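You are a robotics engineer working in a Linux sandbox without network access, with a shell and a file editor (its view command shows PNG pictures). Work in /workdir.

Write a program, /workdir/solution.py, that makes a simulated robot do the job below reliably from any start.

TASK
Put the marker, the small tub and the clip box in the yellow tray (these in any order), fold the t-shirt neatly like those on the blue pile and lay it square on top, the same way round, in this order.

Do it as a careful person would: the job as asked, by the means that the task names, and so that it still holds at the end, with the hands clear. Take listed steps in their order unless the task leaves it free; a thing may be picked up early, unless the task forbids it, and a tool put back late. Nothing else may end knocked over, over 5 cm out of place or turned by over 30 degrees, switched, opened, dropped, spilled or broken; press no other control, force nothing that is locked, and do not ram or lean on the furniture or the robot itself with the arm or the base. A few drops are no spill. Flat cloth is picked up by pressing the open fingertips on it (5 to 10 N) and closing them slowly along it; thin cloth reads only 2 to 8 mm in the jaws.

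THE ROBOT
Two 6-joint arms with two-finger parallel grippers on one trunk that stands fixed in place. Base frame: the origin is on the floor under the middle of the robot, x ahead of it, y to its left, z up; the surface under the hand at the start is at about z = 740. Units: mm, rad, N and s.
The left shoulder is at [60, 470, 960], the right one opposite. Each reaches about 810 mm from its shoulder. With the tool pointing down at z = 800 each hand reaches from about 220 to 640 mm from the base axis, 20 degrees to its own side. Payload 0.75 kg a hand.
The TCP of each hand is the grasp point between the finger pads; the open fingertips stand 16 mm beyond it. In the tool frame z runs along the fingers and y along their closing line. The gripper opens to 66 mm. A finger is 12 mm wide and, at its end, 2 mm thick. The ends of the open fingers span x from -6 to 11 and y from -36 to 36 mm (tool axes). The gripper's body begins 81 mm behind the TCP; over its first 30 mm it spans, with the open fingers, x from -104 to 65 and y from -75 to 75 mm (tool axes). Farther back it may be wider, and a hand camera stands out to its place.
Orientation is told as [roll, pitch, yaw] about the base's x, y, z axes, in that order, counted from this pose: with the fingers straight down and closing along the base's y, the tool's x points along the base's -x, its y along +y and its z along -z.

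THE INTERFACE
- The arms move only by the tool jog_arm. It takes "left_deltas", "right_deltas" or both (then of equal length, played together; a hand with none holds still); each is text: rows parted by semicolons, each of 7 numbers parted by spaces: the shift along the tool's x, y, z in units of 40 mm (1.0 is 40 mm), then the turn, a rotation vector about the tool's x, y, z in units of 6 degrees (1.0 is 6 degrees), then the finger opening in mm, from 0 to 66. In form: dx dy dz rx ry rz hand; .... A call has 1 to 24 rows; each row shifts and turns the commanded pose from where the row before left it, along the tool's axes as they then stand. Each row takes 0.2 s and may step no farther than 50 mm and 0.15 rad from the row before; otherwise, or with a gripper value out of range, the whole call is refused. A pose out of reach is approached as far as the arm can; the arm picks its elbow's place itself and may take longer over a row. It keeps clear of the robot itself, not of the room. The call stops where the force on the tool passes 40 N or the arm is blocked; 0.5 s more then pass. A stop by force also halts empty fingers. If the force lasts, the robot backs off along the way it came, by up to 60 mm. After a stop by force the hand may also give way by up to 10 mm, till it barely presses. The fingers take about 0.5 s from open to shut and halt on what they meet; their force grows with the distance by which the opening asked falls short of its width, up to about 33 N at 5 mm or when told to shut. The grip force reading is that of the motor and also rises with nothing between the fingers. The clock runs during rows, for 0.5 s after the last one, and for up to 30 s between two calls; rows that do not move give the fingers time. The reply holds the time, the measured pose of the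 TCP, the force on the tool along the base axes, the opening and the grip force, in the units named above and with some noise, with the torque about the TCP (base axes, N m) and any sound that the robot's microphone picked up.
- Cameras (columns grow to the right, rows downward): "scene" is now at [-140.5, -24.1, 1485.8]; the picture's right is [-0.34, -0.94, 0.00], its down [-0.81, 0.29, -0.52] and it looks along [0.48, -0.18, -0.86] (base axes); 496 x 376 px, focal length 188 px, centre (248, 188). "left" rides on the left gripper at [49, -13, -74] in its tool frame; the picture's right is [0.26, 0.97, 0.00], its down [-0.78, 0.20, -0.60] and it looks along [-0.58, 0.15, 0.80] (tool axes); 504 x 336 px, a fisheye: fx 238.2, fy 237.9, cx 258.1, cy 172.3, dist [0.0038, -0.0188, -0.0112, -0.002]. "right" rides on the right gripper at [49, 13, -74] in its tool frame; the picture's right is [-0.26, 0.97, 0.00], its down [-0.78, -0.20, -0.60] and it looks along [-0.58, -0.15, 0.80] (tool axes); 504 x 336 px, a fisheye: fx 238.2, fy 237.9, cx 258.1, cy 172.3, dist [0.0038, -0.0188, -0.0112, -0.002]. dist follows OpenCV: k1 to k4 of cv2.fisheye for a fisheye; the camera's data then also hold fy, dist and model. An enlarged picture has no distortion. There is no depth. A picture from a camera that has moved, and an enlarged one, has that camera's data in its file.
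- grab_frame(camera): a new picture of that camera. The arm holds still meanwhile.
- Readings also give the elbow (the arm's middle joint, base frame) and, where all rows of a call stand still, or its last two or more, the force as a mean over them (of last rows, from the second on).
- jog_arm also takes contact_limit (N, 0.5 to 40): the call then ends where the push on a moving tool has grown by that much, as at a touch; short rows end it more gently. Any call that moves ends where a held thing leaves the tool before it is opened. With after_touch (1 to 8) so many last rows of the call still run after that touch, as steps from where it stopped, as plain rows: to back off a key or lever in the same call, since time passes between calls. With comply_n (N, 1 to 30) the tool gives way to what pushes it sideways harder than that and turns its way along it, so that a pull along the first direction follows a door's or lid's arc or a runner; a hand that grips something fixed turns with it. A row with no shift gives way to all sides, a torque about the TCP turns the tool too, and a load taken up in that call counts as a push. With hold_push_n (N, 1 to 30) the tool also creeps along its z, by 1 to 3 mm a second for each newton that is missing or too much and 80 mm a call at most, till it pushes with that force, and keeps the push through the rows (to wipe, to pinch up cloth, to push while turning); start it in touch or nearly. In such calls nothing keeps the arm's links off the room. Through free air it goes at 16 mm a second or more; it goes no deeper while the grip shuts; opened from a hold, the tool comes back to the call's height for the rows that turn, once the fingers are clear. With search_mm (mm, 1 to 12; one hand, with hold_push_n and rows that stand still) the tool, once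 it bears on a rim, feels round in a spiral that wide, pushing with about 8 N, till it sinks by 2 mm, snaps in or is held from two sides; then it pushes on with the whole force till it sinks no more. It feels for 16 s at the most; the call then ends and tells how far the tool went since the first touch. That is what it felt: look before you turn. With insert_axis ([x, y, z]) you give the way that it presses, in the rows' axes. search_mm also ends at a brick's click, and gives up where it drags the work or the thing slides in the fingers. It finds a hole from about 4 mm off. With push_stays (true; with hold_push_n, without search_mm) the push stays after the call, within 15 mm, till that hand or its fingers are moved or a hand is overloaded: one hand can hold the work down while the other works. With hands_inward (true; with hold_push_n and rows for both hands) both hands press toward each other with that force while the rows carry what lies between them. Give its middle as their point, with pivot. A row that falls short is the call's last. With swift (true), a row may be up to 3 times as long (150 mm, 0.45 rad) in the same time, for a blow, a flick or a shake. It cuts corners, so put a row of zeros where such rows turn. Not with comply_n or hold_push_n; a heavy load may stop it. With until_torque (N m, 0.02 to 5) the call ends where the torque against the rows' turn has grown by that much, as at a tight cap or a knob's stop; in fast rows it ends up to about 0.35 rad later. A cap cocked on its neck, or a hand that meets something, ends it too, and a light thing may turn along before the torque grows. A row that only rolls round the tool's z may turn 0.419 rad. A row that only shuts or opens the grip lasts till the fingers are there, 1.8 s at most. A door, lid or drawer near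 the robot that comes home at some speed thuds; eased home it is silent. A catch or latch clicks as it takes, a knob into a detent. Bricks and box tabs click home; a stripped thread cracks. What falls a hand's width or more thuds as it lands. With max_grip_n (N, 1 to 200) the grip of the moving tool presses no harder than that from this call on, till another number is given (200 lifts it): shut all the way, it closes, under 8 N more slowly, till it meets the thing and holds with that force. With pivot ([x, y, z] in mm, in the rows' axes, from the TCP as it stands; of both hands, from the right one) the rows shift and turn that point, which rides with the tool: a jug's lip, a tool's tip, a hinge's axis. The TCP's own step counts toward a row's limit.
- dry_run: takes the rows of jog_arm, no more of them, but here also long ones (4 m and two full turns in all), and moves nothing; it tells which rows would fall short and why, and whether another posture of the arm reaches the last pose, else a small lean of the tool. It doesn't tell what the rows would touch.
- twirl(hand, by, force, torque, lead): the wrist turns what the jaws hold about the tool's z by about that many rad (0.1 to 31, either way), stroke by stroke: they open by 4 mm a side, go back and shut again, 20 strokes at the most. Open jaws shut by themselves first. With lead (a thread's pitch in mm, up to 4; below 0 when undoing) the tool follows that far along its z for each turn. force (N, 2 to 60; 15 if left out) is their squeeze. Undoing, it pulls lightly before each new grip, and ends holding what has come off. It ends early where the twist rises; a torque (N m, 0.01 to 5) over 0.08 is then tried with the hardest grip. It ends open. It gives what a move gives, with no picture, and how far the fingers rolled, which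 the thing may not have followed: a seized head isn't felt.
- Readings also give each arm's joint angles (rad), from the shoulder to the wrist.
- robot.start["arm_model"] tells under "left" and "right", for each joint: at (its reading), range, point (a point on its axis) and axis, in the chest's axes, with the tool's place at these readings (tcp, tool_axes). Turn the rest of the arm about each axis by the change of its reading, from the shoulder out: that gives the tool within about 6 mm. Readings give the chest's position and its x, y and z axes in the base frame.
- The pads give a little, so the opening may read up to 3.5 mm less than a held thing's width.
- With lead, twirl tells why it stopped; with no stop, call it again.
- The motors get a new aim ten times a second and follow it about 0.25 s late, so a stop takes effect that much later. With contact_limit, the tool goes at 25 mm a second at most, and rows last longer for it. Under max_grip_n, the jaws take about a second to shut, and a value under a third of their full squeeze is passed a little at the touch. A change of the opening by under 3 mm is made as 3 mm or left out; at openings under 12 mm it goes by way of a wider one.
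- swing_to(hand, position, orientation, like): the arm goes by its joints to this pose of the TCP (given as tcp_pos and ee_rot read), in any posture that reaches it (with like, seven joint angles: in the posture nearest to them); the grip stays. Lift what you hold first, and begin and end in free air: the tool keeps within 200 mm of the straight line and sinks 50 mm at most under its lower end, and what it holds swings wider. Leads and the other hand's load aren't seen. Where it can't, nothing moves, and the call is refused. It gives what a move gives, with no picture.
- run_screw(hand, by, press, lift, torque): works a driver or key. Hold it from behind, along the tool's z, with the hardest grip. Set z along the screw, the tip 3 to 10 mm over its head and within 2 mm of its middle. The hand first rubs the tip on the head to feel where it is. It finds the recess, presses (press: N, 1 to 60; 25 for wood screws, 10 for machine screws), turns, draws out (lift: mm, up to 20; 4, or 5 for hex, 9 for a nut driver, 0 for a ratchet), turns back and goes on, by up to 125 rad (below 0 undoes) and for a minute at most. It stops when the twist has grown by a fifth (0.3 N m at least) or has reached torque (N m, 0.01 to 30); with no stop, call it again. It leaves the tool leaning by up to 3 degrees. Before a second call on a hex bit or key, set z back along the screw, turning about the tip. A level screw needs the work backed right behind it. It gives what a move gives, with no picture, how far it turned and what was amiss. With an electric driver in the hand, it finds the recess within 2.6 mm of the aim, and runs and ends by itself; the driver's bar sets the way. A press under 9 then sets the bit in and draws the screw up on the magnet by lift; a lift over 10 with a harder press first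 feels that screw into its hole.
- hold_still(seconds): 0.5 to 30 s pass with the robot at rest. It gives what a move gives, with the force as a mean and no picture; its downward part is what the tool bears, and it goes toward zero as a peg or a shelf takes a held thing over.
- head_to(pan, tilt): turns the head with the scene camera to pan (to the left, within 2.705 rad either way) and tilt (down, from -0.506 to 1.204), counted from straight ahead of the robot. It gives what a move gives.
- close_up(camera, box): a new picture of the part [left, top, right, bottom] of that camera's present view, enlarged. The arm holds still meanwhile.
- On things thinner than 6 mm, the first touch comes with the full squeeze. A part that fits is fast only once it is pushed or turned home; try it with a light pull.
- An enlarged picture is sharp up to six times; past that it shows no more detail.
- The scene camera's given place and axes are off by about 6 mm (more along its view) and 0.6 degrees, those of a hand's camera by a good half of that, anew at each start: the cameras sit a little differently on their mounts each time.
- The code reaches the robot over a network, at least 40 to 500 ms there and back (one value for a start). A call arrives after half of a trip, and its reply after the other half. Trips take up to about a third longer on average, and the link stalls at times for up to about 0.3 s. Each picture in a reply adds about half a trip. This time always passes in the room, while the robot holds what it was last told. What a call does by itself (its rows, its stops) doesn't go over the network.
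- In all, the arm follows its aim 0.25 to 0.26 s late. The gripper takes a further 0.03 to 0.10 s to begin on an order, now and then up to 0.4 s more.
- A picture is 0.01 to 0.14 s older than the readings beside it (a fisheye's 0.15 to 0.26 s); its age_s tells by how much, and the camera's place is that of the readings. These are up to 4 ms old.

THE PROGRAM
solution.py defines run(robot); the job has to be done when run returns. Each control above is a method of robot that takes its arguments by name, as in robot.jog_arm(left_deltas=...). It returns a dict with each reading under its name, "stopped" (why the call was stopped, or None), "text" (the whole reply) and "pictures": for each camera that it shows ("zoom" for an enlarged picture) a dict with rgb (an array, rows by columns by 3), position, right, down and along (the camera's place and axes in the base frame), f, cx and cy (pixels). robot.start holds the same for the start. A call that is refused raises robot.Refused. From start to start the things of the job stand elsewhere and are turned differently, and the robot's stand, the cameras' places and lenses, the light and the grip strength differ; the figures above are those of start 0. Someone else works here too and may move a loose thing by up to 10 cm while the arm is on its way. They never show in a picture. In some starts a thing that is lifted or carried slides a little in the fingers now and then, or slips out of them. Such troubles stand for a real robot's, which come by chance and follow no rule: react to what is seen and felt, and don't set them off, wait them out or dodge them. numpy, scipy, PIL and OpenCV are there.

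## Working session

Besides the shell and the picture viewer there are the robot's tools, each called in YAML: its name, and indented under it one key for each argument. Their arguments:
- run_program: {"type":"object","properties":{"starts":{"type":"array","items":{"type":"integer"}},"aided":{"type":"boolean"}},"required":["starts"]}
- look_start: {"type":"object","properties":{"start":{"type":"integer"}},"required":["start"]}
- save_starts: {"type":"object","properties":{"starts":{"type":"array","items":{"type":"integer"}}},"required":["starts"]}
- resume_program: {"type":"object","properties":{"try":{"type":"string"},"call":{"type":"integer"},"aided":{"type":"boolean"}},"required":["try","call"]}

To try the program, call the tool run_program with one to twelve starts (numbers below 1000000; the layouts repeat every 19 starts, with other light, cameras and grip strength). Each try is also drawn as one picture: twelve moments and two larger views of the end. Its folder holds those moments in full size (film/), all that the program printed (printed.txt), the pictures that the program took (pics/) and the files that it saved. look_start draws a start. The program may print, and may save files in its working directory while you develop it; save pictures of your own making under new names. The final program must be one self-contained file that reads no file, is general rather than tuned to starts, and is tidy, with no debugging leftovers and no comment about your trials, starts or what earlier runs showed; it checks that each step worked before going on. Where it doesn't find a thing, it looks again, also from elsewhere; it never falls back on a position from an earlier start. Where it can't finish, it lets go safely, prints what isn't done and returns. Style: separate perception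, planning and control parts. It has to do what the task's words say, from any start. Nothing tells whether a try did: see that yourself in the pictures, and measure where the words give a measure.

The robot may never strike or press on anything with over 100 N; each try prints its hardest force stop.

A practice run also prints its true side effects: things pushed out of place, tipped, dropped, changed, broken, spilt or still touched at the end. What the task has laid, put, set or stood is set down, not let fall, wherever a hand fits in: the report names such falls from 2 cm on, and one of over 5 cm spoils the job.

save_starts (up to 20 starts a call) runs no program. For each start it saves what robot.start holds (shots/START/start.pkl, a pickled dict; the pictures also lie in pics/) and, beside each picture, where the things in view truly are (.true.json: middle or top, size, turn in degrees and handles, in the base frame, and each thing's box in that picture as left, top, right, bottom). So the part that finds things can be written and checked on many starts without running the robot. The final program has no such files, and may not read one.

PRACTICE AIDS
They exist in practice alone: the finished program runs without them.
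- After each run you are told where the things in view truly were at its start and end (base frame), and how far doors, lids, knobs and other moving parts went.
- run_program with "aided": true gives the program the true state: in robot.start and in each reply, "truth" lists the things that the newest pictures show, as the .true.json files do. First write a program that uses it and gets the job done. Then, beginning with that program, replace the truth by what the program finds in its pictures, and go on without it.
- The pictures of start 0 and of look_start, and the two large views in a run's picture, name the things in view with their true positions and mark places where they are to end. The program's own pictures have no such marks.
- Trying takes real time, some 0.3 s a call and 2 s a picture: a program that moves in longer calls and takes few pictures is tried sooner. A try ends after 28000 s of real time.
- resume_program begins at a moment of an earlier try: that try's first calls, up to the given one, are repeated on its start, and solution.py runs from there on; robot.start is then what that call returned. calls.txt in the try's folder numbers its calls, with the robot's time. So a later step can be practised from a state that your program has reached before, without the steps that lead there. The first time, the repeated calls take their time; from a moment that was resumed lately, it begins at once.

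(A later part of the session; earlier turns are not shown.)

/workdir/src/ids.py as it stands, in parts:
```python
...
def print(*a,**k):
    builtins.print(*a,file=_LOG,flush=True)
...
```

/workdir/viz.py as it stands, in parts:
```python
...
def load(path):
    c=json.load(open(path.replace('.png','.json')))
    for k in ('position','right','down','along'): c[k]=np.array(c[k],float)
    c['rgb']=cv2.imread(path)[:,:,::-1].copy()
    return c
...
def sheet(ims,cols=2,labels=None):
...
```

View /workdir/tmp/a.png

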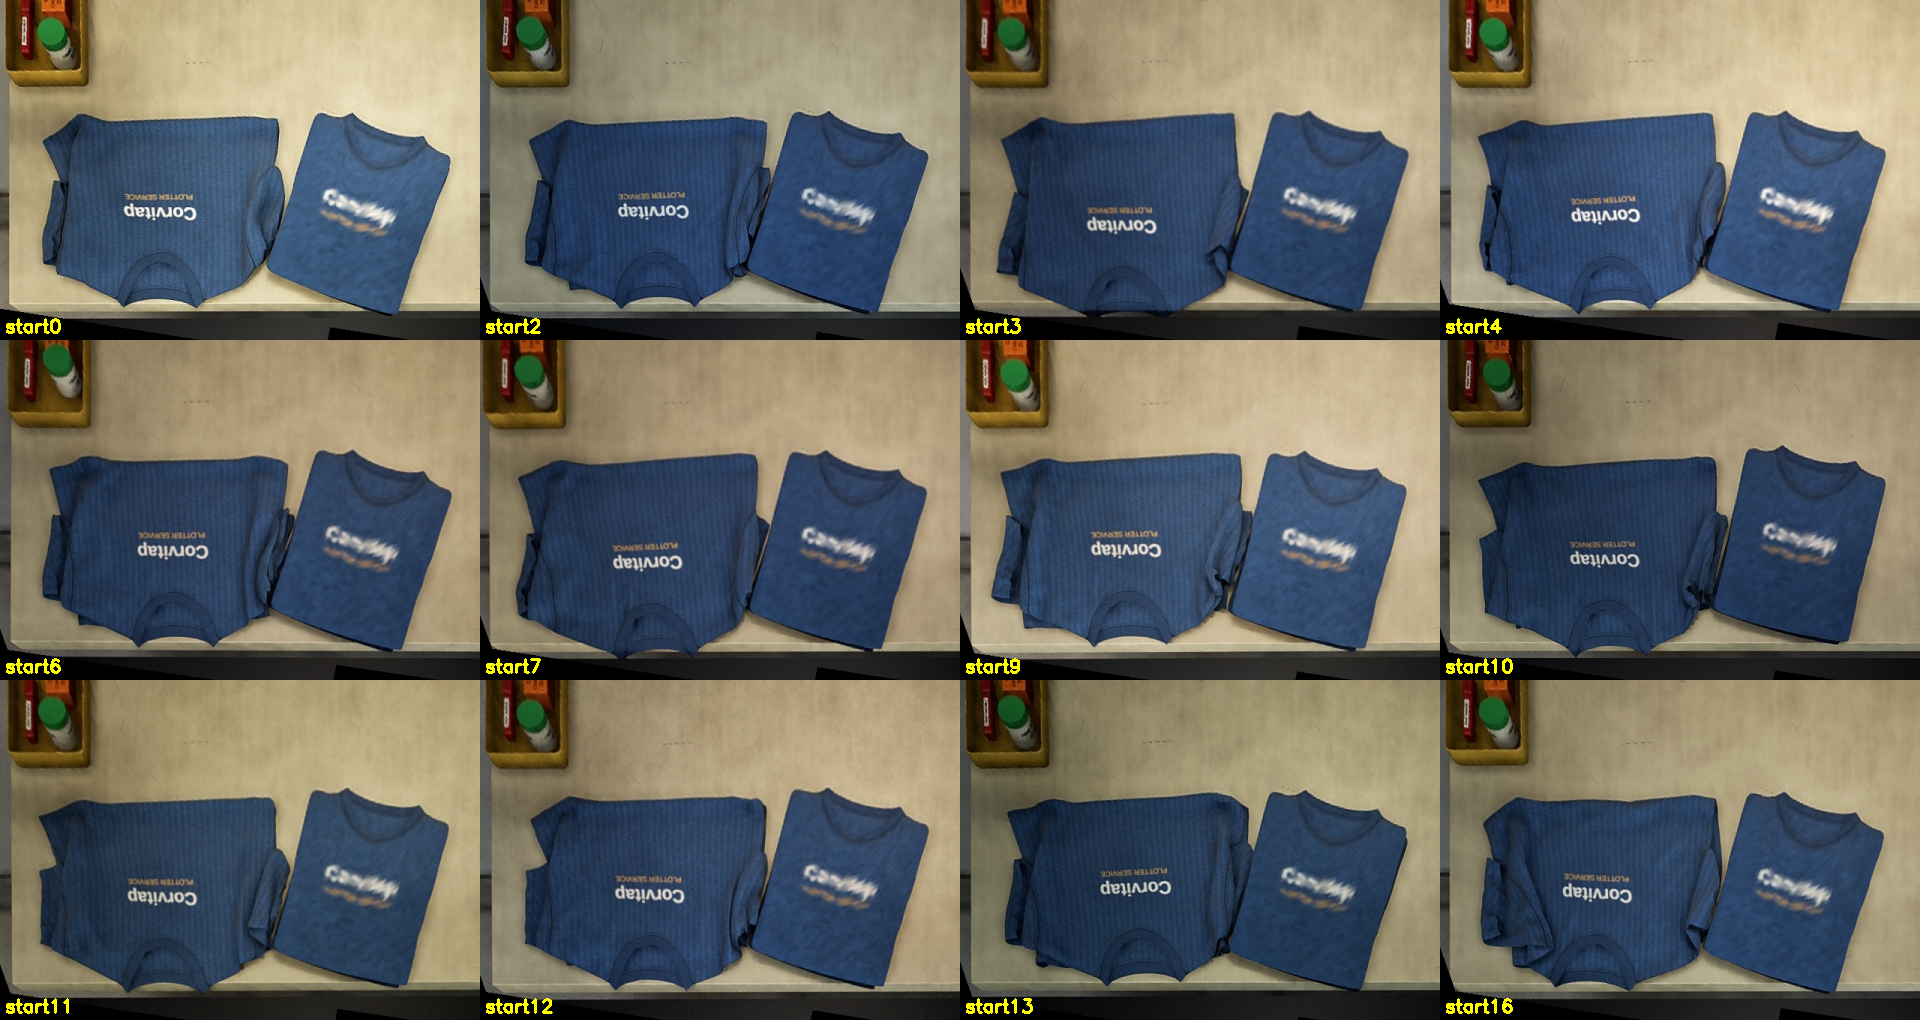

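View /workdir/runs/020_start16/film.png

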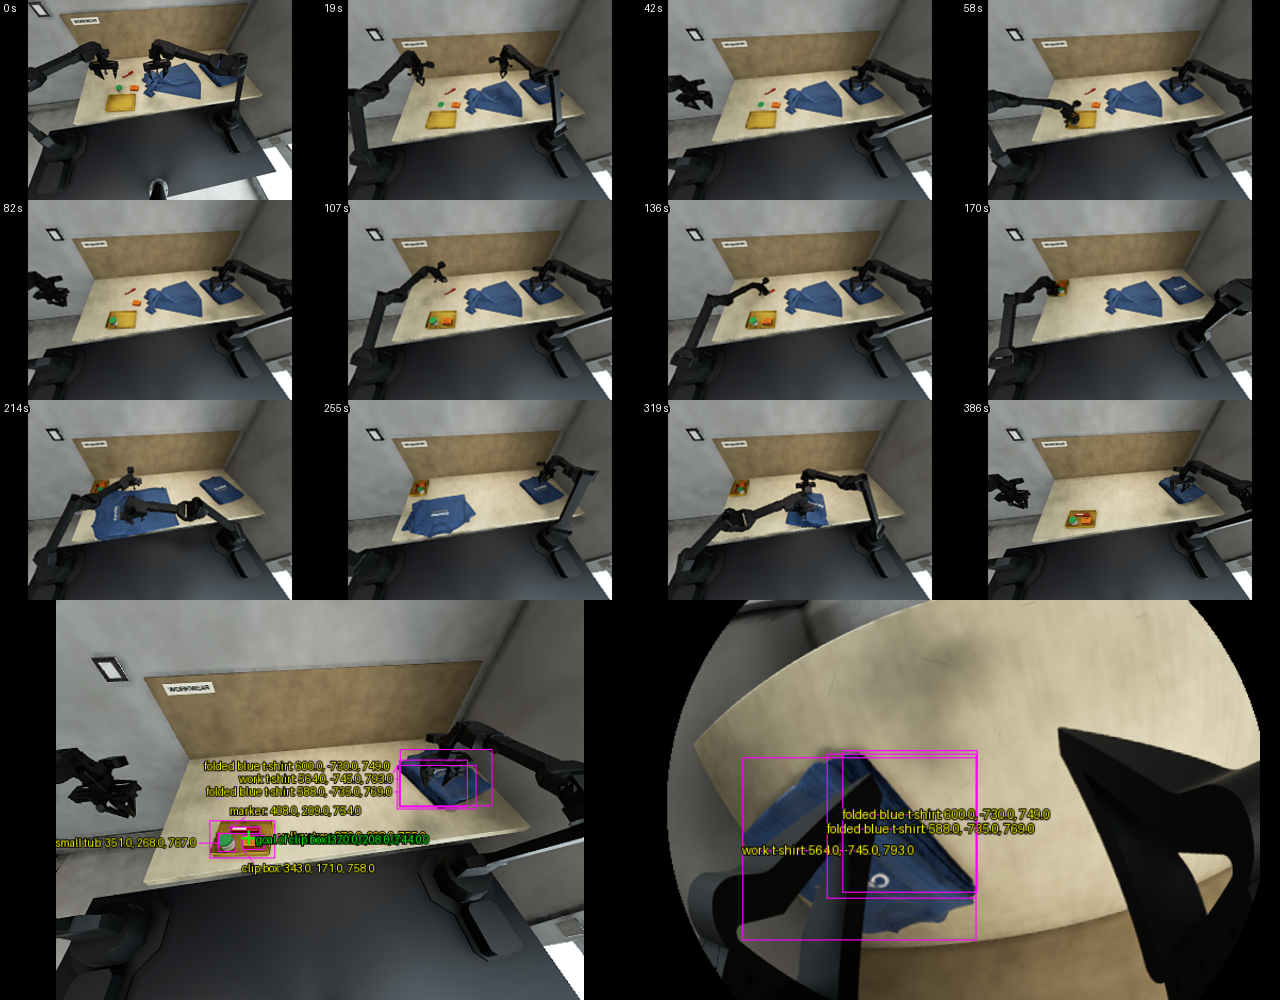

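```bash
cd /workdir; ls runs/015_start*/m* runs/016*/m* runs/017*/m* runs/018*/m* | tr '\n' ' ' | cut -c1-3000; echo; ls runs/021_start4/pics | tail -30 | tr '\n' ' '; grep -h 'max_grip_n.*hold_push_n' runs/02[01]_start*/log.txt | sed 's/{.*}//' | cut -c1-170 | awk '{print}' | grep ' L\[ *5[5-9]' 
```

```text
runs/015_start0/m01_cal.pkl runs/015_start0/m02_top_B1.png runs/015_start0/m03_shang.png runs/015_start0/m04_mid_half.png runs/015_start0/m05_zoom_half.pkl runs/015_start0/m06_mid_cross.png runs/015_start0/m07_zoom_cross.pkl runs/015_start10/m01_cal.pkl runs/015_start10/m02_top_B1.png runs/015_start10/m03_shang.png runs/015_start10/m04_mid_half.png runs/015_start10/m05_zoom_half.pkl runs/015_start10/m06_mid_cross.png runs/015_start10/m07_zoom_cross.pkl runs/015_start10/m08_lifted.png runs/015_start10/m09_hang.png runs/015_start10/m10_rev.png runs/015_start10/m11_laid.png runs/015_start10/m12_mid_final.png runs/015_start10/m13_zoom_final.pkl runs/015_start2/m01_cal.pkl runs/015_start2/m02_top_B1.png runs/015_start6/m01_cal.pkl runs/015_start6/m02_top_B1.png runs/015_start6/m03_shang.png runs/015_start6/m04_mid_half.png runs/015_start6/m05_zoom_half.pkl runs/015_start6/m06_mid_cross.png runs/015_start6/m07_zoom_cross.pkl runs/015_start6/m08_lifted.png runs/015_start6/m09_hang.png runs/015_start6/m10_rev.png runs/015_start6/m11_laid.png runs/015_start6/m12_mid_final.png runs/015_start6/m13_zoom_final.pkl runs/015_start7/m01_cal.pkl runs/015_start7/m02_top_B1.png runs/015_start7/m03_shang.png runs/015_start7/m04_mid_half.png runs/015_start7/m05_zoom_half.pkl runs/015_start7/m06_mid_cross.png runs/015_start7/m07_zoom_cross.pkl runs/015_start7/m08_lifted.png runs/015_start7/m09_hang.png runs/015_start7/m10_rev.png runs/015_start7/m11_laid.png runs/015_start7/m12_mid_final.png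 runs/015_start7/m13_zoom_final.pkl runs/015_start9/m01_cal.pkl runs/015_start9/m02_top_B1.png runs/015_start9/m03_shang.png runs/015_start9/m04_mid_half.png runs/015_start9/m05_zoom_half.pkl runs/015_start9/m06_mid_cross.png runs/015_start9/m07_zoom_cross.pkl runs/015_start9/m08_lifted.png runs/015_start9/m09_hang.png runs/015_start9/m10_rev.png runs/015_start9/m11_laid.png runs/015_start9/m12_mid_final.png runs/015_start9/m13_zoom_final.pkl runs/017_start10/m01_top_B1.png runs/017_start10/m02_shang.png runs/017_start10/m03_mid_half.png runs/017_start10/m04_zoom_half.pkl runs/017_start10/m05_mid_cross.png runs/017_start10/m06_zoom_cross.pkl runs/017_start10/m07_hang.png runs/017_start10/m08_rev.png runs/017_start10/m09_laid.png runs/017_start10/m10_mid_final.png runs/017_start10/m11_zoom_final.pkl runs/018_start7/m01_top_B1.png runs/018_start7/m02_shang.png runs/018_start7/m03_mid_half.png runs/018_start7/m04_zoom_half.pkl runs/018_start7/m05_mid_cross.png runs/018_start7/m06_zoom_cross.pkl runs/018_start7/m07_hang.png runs/018_start7/m08_rev.png runs/018_start7/m09_laid.png runs/018_start7/m10_mid_final.png runs/018_start7/m11_zoom_final.pkl 

232_zoom.json 232_zoom.png 238_zoom.json 238_zoom.png 244_zoom.json 244_zoom.png 250_zoom.json 250_zoom.png 254_zoom.json 254_zoom.png 255_zoom.json 255_zoom.png 264_zoom.json 264_zoom.png 272_zoom.json 272_zoom.png 280_zoom.json 280_zoom.png 281_zoom.json 281_zoom.png 282_zoom.json 282_zoom.png 283_zoom.json 283_zoom.png 296_zoom.json 296_zoom.png 297_zoom.json 297_zoom.png 298_zoom.json 298_zoom.png   #276 t=338.2 r=1288 n=2  L[584. 102. 744.] e[ 6. -3. -0.] a[-1. -1. -0.] F[-10.   6.  11.] w3.6 R[357. 110. 752.] e[ 7.  3. -0.] a[ 2. -1.  0.] F[-1.  0. 12.] w5.3 
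  #183 t=279.7 r=1212 n=2  L[588.  92. 744.] e[ 6. -3. -0.] a[-1. -1. -0.] F[-4.  1. 12.] w3.6 R[355.  78. 744.] e[ 5.  3. -1.] a[ 2. -1.  0.] F[-5. -9. 12.] w8.1 
  #192 t=320.0 r=1448 n=2  L[593.  93. 744.] e[ 4. -3. -0.] a[-1. -1. -1.] F[-8.  5. 12.] w6.4 R[361.  95. 748.] e[ 6.  3. -1.] a[ 2. -1.  0.] F[-4. -8. 12.] w6.9 
  #218 t=299.8 r=1230 n=2  L[589. 106. 743.] e[ 5. -2. -1.] a[-1. -1. -0.] F[-9.  5. 11.] w6.0 R[378. 114. 750.] e[ 5.  4. -0.] a[ 2. -1.  0.] F[-3. -8. 12.] w6.0 
  #174 t=212.5 r=949 n=2  L[588. 106. 743.] e[ 5. -1. -1.] a[-1. -1. -0.] F[-3.  2. 13.] w4.1 R[353.  93. 748.] e[ 4.  2. -1.] a[ 0. -1.  1.] F[-4. -8. 12.] w6.1 
  #233 t=329.4 r=1221 n=2  L[594. 100. 743.] e[ 5. -2. -1.] a[-1. -2. -0.] F[-11.   7.  12.] w5.0 R[356. 104. 750.] e[3. 2. 0.] a[ 1. -1.  1.] F[-3. -7. 13.] w6.5 
  #202 t=242.2 r=1143 n=2  L[583.  90. 743.] e[ 7. -3. -0.] a[-1. -1.  0.] F[-7.  5. 13.] w4.5 R[351. 108. 751.] e[5. 3. 0.] a[ 2. -1. -0.] F[-4. -8. 13.] w7.4 
  #213 t=273.6 r=1116 n=2  L[593. 105. 745.] e[ 5. -2. -0.] a[-0. -1. -1.] F[-8.  5. 12.] w7.0 R[345.  90. 741.] e[ 6.  5. -0.] a[ 2. -1.  0.] F[ -5. -10.  13.] w5.6 
  #169 t=227.5 r=1089 n=2  L[586.  95. 745.] e[ 4. -0. -1.] a[-1. -1. -0.] F[-11.   6.  11.] w6.3 R[335. 123. 751.] e[ 5.  4. -0.] a[ 2. -1.  0.] F[-2. -6. 12.] w6.7 
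  #172 t=256.6 r=1111 n=2  L[581.  82. 744.] e[ 4. -1. -0.] a[-1. -1. -0.] F[-8.  6. 10.] w7.4 R[343.  97. 753.] e[ 5.  2. -1.] a[ 1. -1.  0.] F[-2. -8. 12.] w4.4 
  #174 t=269.7 r=1120 n=2  L[583.  81. 744.] e[ 7. -3. -0.] a[-1. -1. -0.] F[-9.  8. 12.] w6.6 R[339. 109. 745.] e[ 7.  4. -0.] a[ 2. -1.  0.] F[ -4. -10.  13.] w6.6 
  #239 t=298.9 r=1543 n=2  L[590.  81. 771.] e[ 1. -1.  0.] a[-0. -0. -0.] F[-0.  2. -1.] w0.0 
  #209 t=282.7 r=1265 n=2  L[580.  98. 743.] e[ 2. -2. -1.] a[-1. -1. -0.] F[-10.   7.  12.] w6.5 R[336. 134. 750.] e[ 6.  3. -0.] a[ 2. -1.  1.] F[ -3. -10.  13.] w4.9 
  #198 t=245.7 r=1073 n=2  L[585.  75. 744.] e[ 2.  1. -6.] a[-1. -1. -0.] F[-8.  6. 12.] w2.2 R[333.  87. 749.] e[ 6.  1. -1.] a[ 1. -1.  0.] F[ 0. -4. 16.] w9.5 
  #208 t=260.6 r=1278 n=2  L[580.  78. 786.] e[-0. -1. -2.] a[-0. -0. -0.] F[-4.  4.  1.] w0.0 
  #217 t=269.3 r=1389 n=2  L[578.  80. 789.] e[-1.  0. -1.] a[0. 0. 0.] F[-0.  0.  1.] w0.0  left hand out of reach, approached as far as the arm can: row 2 (row 2: the a
  #181 t=214.4 r=1051 n=2  L[587.  86. 743.] e[ 5. -4.  0.] a[-1. -1. -1.] F[-8.  6. 11.] w6.1 R[358. 104. 750.] e[ 5.  3. -0.] a[ 1. -1.  0.] F[-3. -9. 12.] w5.3 
  #183 t=259.0 r=1191 n=2  L[596.  90. 744.] e[ 6. -3.  0.] a[-0. -2. -0.] F[-10.   6.  12.] w6.3 R[350.  99. 749.] e[6. 3. 0.] a[ 1. -1.  0.] F[-4. -9. 13.] w6.1 
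  #175 t=211.9 r=1093 n=2  L[587.  68. 743.] e[ 5. -2. -4.] a[-1. -1. -0.] F[-9.  6. 12.] w0.0 R[330.  91. 749.] e[6. 3. 0.] a[ 1. -1.  0.] F[ -4. -10.  12.] w6.1 
  #185 t=221.8 r=1238 n=2  L[577.  77. 771.] e[-0. -0. -0.] a[-0.  0. -0.] F[ 6. -6. -1.] w0.0  left hand out of reach, approached as far as the arm can: row 2 (row 2: th
  #194 t=229.9 r=1349 n=2  L[573.  80. 781.] e[-2.  1. -6.] a[ 0.  0. -0.] F[-8.  7.  1.] w0.0  left hand out of reach, approached as far as the arm can: row 2 (row 2: th
  #205 t=248.6 r=1688 n=2  L[591.  86. 747.] e[ 2. -1.  1.] a[-2. -2. -0.] F[-2. -0.  4.] w7.0  left hand out of reach, approached as far as the arm can: row 1 (row 1: th
  #176 t=231.4 r=1095 n=2  L[595.  88. 746.] e[ 6. -4. -0.] a[-1. -1. -1.] F[-6.  4. 11.] w5.0 R[339. 102. 744.] e[ 6.  4. -0.] a[ 1. -1.  0.] F[-4. -9. 12.] w5.9 ls: cannot access 'runs/016*/m*': No such file or directory
```

```bash
cd /workdir; python3 - <<'E'
import glob,cv2,re,numpy as np
from viz import sheet
ims=[];lab=[]
for d in ['runs/015_start10','runs/015_start6','runs/017_start10']:
    for n in ('hang','rev','laid'):
        f=glob.glob(d+f'/m??_{n}.png')[0]; im=cv2.imread(f); s=620/im.shape[1]
        ims.append(cv2.resize(np.clip(im*1.25,0,255).astype(np.uint8),None,fx=s,fy=s,interpolation=cv2.INTER_AREA)); lab.append(d[5:]+n)
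cv2.imwrite('tmp/a.png',sheet(ims,3,lab))
E
```

```text
(no output)
```

View /workdir/tmp/a.png

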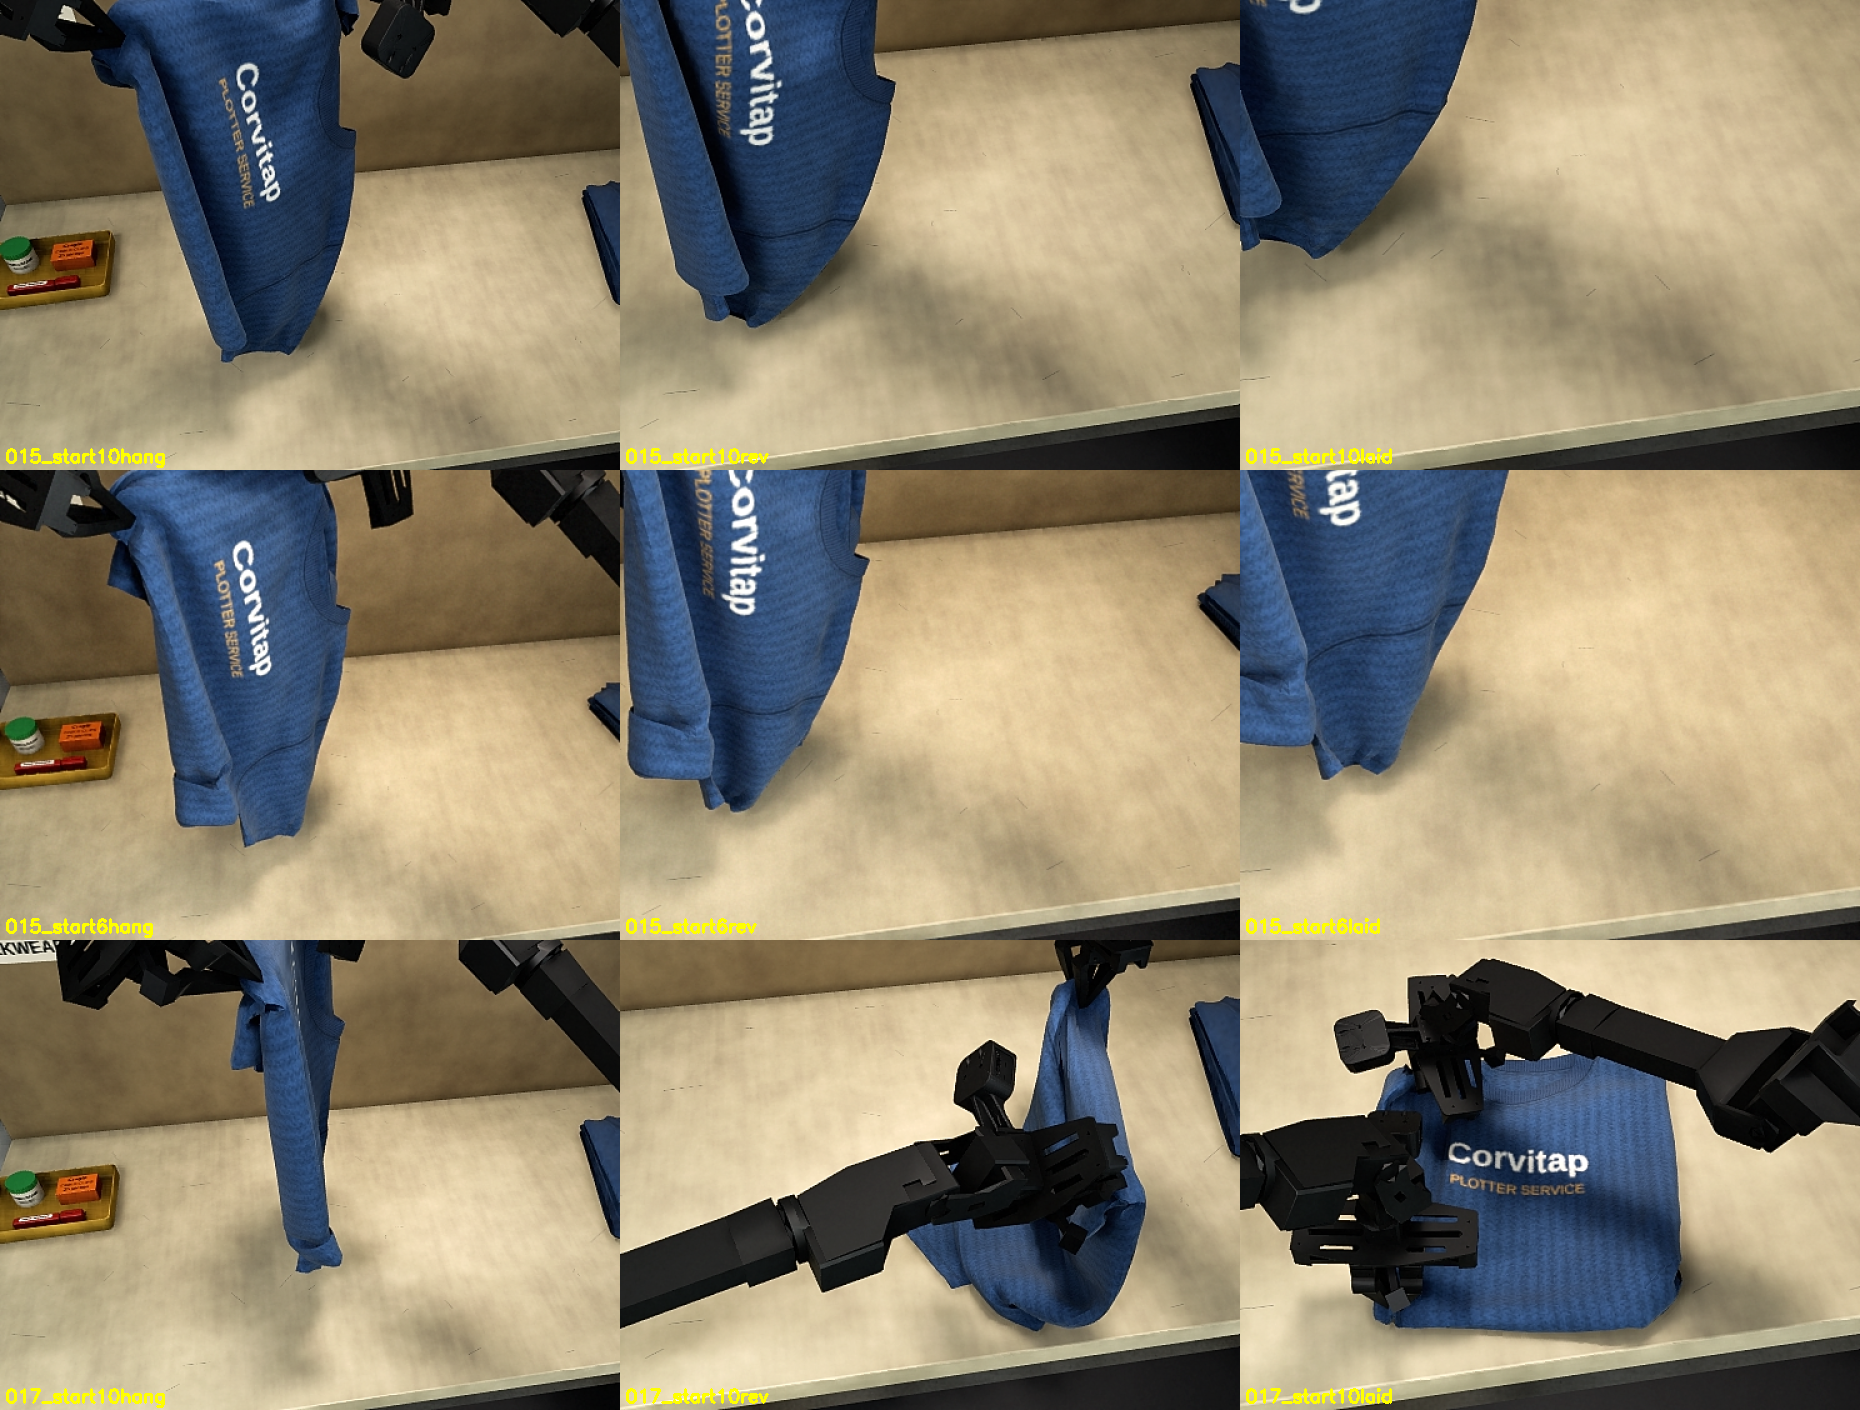

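```bash
cd /workdir; python3 - <<'E'
import pickle
s=pickle.load(open('shots/0/start.pkl','rb'))
for h in('left','right'):
    m=s['arm_model'][h]
    print(h,{k:v for k,v in m.items() if k!='joints'})
    for j in m.get('joints',[]): print('  ',j)
E
cat fake.py; grep -A16 'Folding.fold_across' runs/021_start4/log.txt | cut -c1-260;  grep -A16 'Folding.lay_on_pile' runs/021_start4/log.txt | tail -12| cut -c1-260; which gcc cc g++ clang
```

```text
left {'at': [0.699, 0.09285, 0.0, 1.41616, -0.00017, 1.64462, 0.69743], 'range': [[-3.05433, 3.05433], [-1.81514, 1.22173], [0.0, 0.0], [0.03491, 3.10669], [-3.05433, 3.05433], [-1.8326, 2.19911], [-3.05433, 3.05433]], 'point': [[60.0, 470.0, -48.1], [60.0, 470.0, 0.0], [60.0, 470.0, 0.0], [126.7, 413.9, 293.2], [279.5, 285.5, 305.5], [355.9, 221.3, 311.7], [354.9, 222.1, 207.0]], 'axis': [[0.0, 0.0, -1.0], [0.6434, 0.7655, 0.0], [0.0, 0.0, 0.0], [0.6434, 0.7655, 0.0], [-0.764, 0.6422, -0.0617], [0.6434, 0.7655, 0.0002], [0.0091, -0.0078, 0.9999]], 'slides': [False, False, False, False, False, False, False], 'tcp': [354.2, 222.8, 112.0], 'tool_axes': [[-1.0, 0.0008, 0.0083], [0.0008, 1.0, 0.0078], [-0.0083, 0.0078, -0.9999]]}
right {'at': [0.90076, 0.26616, 0.0, 1.25542, 0.00052, 1.63345, 0.89902], 'range': [[-3.05433, 3.05433], [-1.81514, 1.22173], [0.0, 0.0], [0.03491, 3.10669], [-3.05433, 3.05433], [-1.8326, 2.19911], [-3.05433, 3.05433]], 'point': [[60.0, -470.0, -48.0], [60.0, -470.0, 0.0], [60.0, -470.0, 0.0], [144.7, -363.1, 273.8], [268.8, -206.6, 283.6], [330.8, -128.3, 288.5], [329.9, -129.4, 183.8]], 'axis': [[0.0, 0.0, 1.0], [-0.7838, 0.6211, 0.0], [0.0, 0.0, 0.0], [-0.7838, 0.6211, 0.0], [0.6203, 0.7828, 0.0492], [-0.7838, 0.621, 0.0005], [-0.0087, -0.0102, -0.9999]], 'slides': [False, False, False, False, False,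 False, False], 'tcp': [329.1, -130.3, 88.8], 'tool_axes': [[-1.0, -0.0008, 0.008], [-0.0009, 0.9999, -0.0102], [-0.008, -0.0102, -0.9999]]}
DRAW=False
_T={t['name']:t for t in M.truth if 'centre' in t}
def _fr(n,d):
    t=_T.get(n); return Frame(t['centre'][:2],wrap(t['yaw']+90,180)) if t else d
ST={TRAY:Frame((360,190),8),TUB:_fr('small tub',Frame((600,300),0)),BOX:_fr('clip box',Frame((600,200),20)),MARKER:_fr('marker',Frame((600,100),70))}
locate=lambda kind,cam:ST[kind]
def around(cls,name,before=None,after=None):
    f=getattr(cls,name)
    def g(s,*a,**k):
        if before: before(s,*a)
        o=f(s,*a,**k)
        if after: after(s,*a)
        return o
    setattr(cls,name,g)
def _put(s,item,*a): ST[item.kind]=Frame(ST[TRAY].place(item.slot),ST[TRAY].angle)
around(Tidying,'put_in',lambda s,item,*a:setattr(M,'held',item.width),_put)
GOAL=[None]
def _sl(s,goal): M.held=2.4; GOAL[0]=goal
def _rel(s):
    if GOAL[0]: ST[TRAY]=GOAL[0]; GOAL[0]=None
around(Tidying,'slide',_sl); around(Tidying,'release',None,_rel)
PL=[Frame((490+145*float(os.environ.get('X',0.5)),-740),float(os.environ.get('A',10)))]
Pile.candidates=lambda s,c:[PL[0]]
around(Pile,'draw',None,lambda s,goal,grips:PL.__setitem__(0,goal.moved((20,10),3) if len(grips)==1 else goal))
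_pp=plan_push
def plan_push(*a):
    path,end=_pp(*a); PL[0]=end; print('push',show(a),'->',show(end),'contact',a[0].local(path[0].origin).round()); return path,end
R='/workdir/runs/019_start7/pics/%03d_zoom.png'
def stage(*k): M.stage=[load(R%i) for i in k]; M.k=1
def _shake(s): M.held=5.5; M.stage=[M.z[2],M.z[1]]; M.k=1
around(Folding,'shake_out',_shake)
around(Folding,'let_go',None,lambda s,*a:stage(*NEXT.pop(0)))
NEXT=[(122,123),(144,),(182,)]
around(Folding,'lay_on_pile',lambda s:stage(144))
## Folding.fold_across (F(446,441;93.4)) call 131 t 173.8 real 573
## Folding.pinch ({left:([647.4  87.8], -11.6), right:([277.6  73.9], 3.4)}, {left:2.8, right:2.8}) call 131 t 173.8 real 573
  #132 t=177.3 r=576 n=6 {'swift': True} L[642.  90. 866.] e[-5.  2. -4.] a[-1.  0. -1.] F[-7.  6. -1.] w55.4 R[275.  68. 865.] e[-3. -6. -5.] a[-1.  0.  0.] F[ -4. -10.  -1.] w56.3 
  #133 t=178.7 r=577 n=3 {} L[642.  92. 765.] e[-6.  4. -3.] a[-0.  0. -0.] F[-6.  6.  2.] w55.4 R[276.  72. 770.] e[-2. -2.  2.] a[-0.  0.  0.] F[1. 2. 1.] w56.3 
  #134 t=179.6 r=578 n=1 {} L[648.  87. 767.] e[ 0. -1. -1.] a[-0. -0. -0.] F[-9.  7.  1.] w55.4 R[277.  73. 765.] e[-1. -1. -3.] a[-0.  0.  0.] F[-0.  4.  1.] w56.3 
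  #135 t=180.6 r=579 n=1 {} R[277.  73. 766.] e[-1. -1. -2.] a[-0.  0. -0.] F[ -5. -11.   0.] w56.3 
  #136 t=181.8 r=584 n=2 {} L[650.  86. 748.] e[ 3. -2.  6.] a[-0. -0. -0.] F[-8.  6.  6.] w55.4 R[277.  74. 744.] e[-1.  0.  2.] a[-0.  0. -0.] F[-3. -6.  5.] w56.3 
  #137 t=183.8 r=605 n=3 {'hold_push_n': 10, 'insert_axis': [0.38094586299809124, -0.0015371199420103746, 0.9245960662295623]} L[654.  84. 747.] e[ 6. -3.  5.] a[-1. -1. -0.] F[-1.  1.  6.] w55.4 R[278.  77. 744.] e[1. 3. 2.] a[ 1. -0. -0.] F[ 1.  4. 16.] w55.
  #138 t=187.0 r=653 n=2 {'max_grip_n': 200, 'hold_push_n': 10, 'insert_axis': [0.38094586299809124, -0.0015371199420103746, 0.9245960662295623]} L[655.  83. 748.] e[ 1. -1.  0.] a[-1. -2. -0.] F[ 0. -1.  9.] w3.1 R[279.  77. 745.] e[ 1. -1.  0.] a[ 1. -1. -0.
  #139 t=188.7 r=678 n=4 {} L[647.  88. 769.] e[ -8.   4. -33.] a[ 1.  1. -0.] F[ 9. -7. -2.] w3.1 R[274.  64. 766.] e[ -5. -12. -34.] a[-3.  1. -1.] F[ 0. -0. -3.] w3.4 
=> pinch {left:([647.4  87.8], -11.6), right:([277.6  73.9], 3.4)}
  #142 t=196.3 r=789 n=24 {} L[ 246.  407. 1176.] e[ 6. -3. -4.] a[-1. -1. -1.] F[3. 1. 2.] w3.1 R[ 245.   46. 1172.] e[ 5.  6. -8.] a[-0.  0. -1.] F[2. 6. 3.] w3.4 
  #143 t=197.5 r=810 n=2 {} L[ 245.  407. 1175.] e[ 5. -3. -5.] a[-1. -1. -0.] F[ 3. -0.  3.] w3.1 R[ 245.   46. 1171.] e[ 5.  6. -9.] a[-0.  0. -1.] F[2. 5. 2.] w3.4 
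  #144 t=202.6 r=912 n=21 {} L[583. 408. 764.] e[-7. -2. -4.] a[-1. -1. -0.] F[-8.  0.  1.] w3.1 R[586.  39. 771.] e[-4. -1.  3.] a[-0.  1. -0.] F[-0. -0.  1.] w3.4 
  #145 t=204.4 r=936 n=2 {} L[584. 408. 764.] e[-6. -2. -4.] a[-1. -1. -1.] F[-1.  0.  0.] w22.3 R[587.  38. 769.] e[-3. -2.  1.] a[-0.  1. -0.] F[-2. -2.  2.] w22.3 
  #146 t=206.2 r=955 n=5 {} L[584. 410. 883.] e[ -6.  -0. -25.] a[-1.  2. -1.] F[-1. -0. -1.] w22.3 R[588.  37. 871.] e[ -2.  -3. -37.] a[-2.  2. -0.] F[ 3.  3. -2.] w22.3 
## Folding.see_folded () call 146 t 206.2 real 955
## Folding.pinch ({left:([584.1  96.6], -176.9), right:([340.   91.4], 15.1)}, {left:2.6, right:5.0}, {right:[18.  1.]}) call 176 t 245.7 real 1077
  #177 t=249.8 r=1080 n=8 {'swift': True} L[578.  99. 868.] e[-6.  3. -2.] a[-1.  1.  0.] F[-8.  6.  0.] w56.3 R[337.  83. 867.] e[-3. -9. -3.] a[-1.  1.  0.] F[-3. -7. -3.] w56.3 
  #178 t=251.4 r=1085 n=3 {} L[582.  97. 771.] e[-3.  0.  3.] a[-1.  0. -0.] F[1. 0. 2.] w56.3 R[339.  88. 771.] e[-1. -3.  3.] a[-0.  0. -0.] F[1. 2. 2.] w56.3 
  #179 t=252.5 r=1097 n=1 {} L[583. 100. 763.] e[-1.  3. -5.] a[ 0.  0. -0.] F[-8.  7.  1.] w56.3 R[339.  89. 763.] e[-1. -2. -5.] a[-0.  0. -0.] F[-4. -9.  3.] w56.3 
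  #180 t=253.5 r=1109 n=1 {} L[585.  98. 768.] e[ 1.  1. -0.] a[ 0. -0.  0.] F[-7.  6.  2.] w56.3 R[341.  90. 765.] e[ 1. -1. -3.] a[-0. -0.  0.] F[-3. -8.  1.] w56.3 
  #181 t=255.0 r=1127 n=2 {} L[586.  97. 745.] e[ 2. -0.  3.] a[ 0. -0.  0.] F[-4.  3.  4.] w56.3 R[342.  92. 750.] e[2. 1. 8.] a[ 0. -1.  0.] F[-3. -7.  6.] w56.3 
  #182 t=256.4 r=1146 n=3 {'hold_push_n': 10, 'insert_axis': [-0.019633692449548303, 7.758631467253679e-18, 0.9998072399178404]} L[590.  93. 744.] e[ 6. -3.  2.] a[-0. -1.  0.] F[-8.  6.  9.] w56.3 R[344.  96. 749.] e[4. 4. 7.] a[ 1. -1.  0.] F[ -5. -10.  10.]
  #183 t=259.0 r=1191 n=2 {'max_grip_n': 200, 'hold_push_n': 10, 'insert_axis': [-0.019633692449548303, 7.758631467253679e-18, 0.9998072399178404]} L[596.  90. 744.] e[ 6. -3.  0.] a[-0. -2. -0.] F[-10.   6.  12.] w6.3 R[350.  99. 749.] e[6. 3. 0.] a[ 1. -1.  
  #184 t=260.6 r=1223 n=4 {} L[587.  97. 764.] e[ -9.   7. -35.] a[1. 1. 0.] F[ 5. -7. -4.] w6.1 R[346.  86. 765.] e[ -4. -12. -39.] a[-2.  0.  0.] F[ 0.  2. -2.] w6.1 
=> pinch {left:([584.1  96.6], -176.9), right:([340.   91.4], 15.1)}
PILEFRAME F(426,-149;-15.7)
  #188 t=270.6 r=1396 n=30 {} L[ 316.   -7. 1313.] e[ 6.  1. -6.] a[ 1. -0.  1.] F[-1.  6. -8.] w5.5 R[ 542.  -76. 1321.] e[-4.  7.  2.] a[1. 1. 1.] F[-3.  0.  2.] w5.9 which: no gcc in (/usr/local/sbin:/usr/local/bin:/usr/sbin:/usr/bin:/sbin:/bin)
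which: no cc in (/usr/local/sbin:/usr/local/bin:/usr/sbin:/usr/bin:/sbin:/bin)
which: no g++ in (/usr/local/sbin:/usr/local/bin:/usr/sbin:/usr/bin:/sbin:/bin)
which: no clang in (/usr/local/sbin:/usr/local/bin:/usr/sbin:/usr/bin:/sbin:/bin)
```

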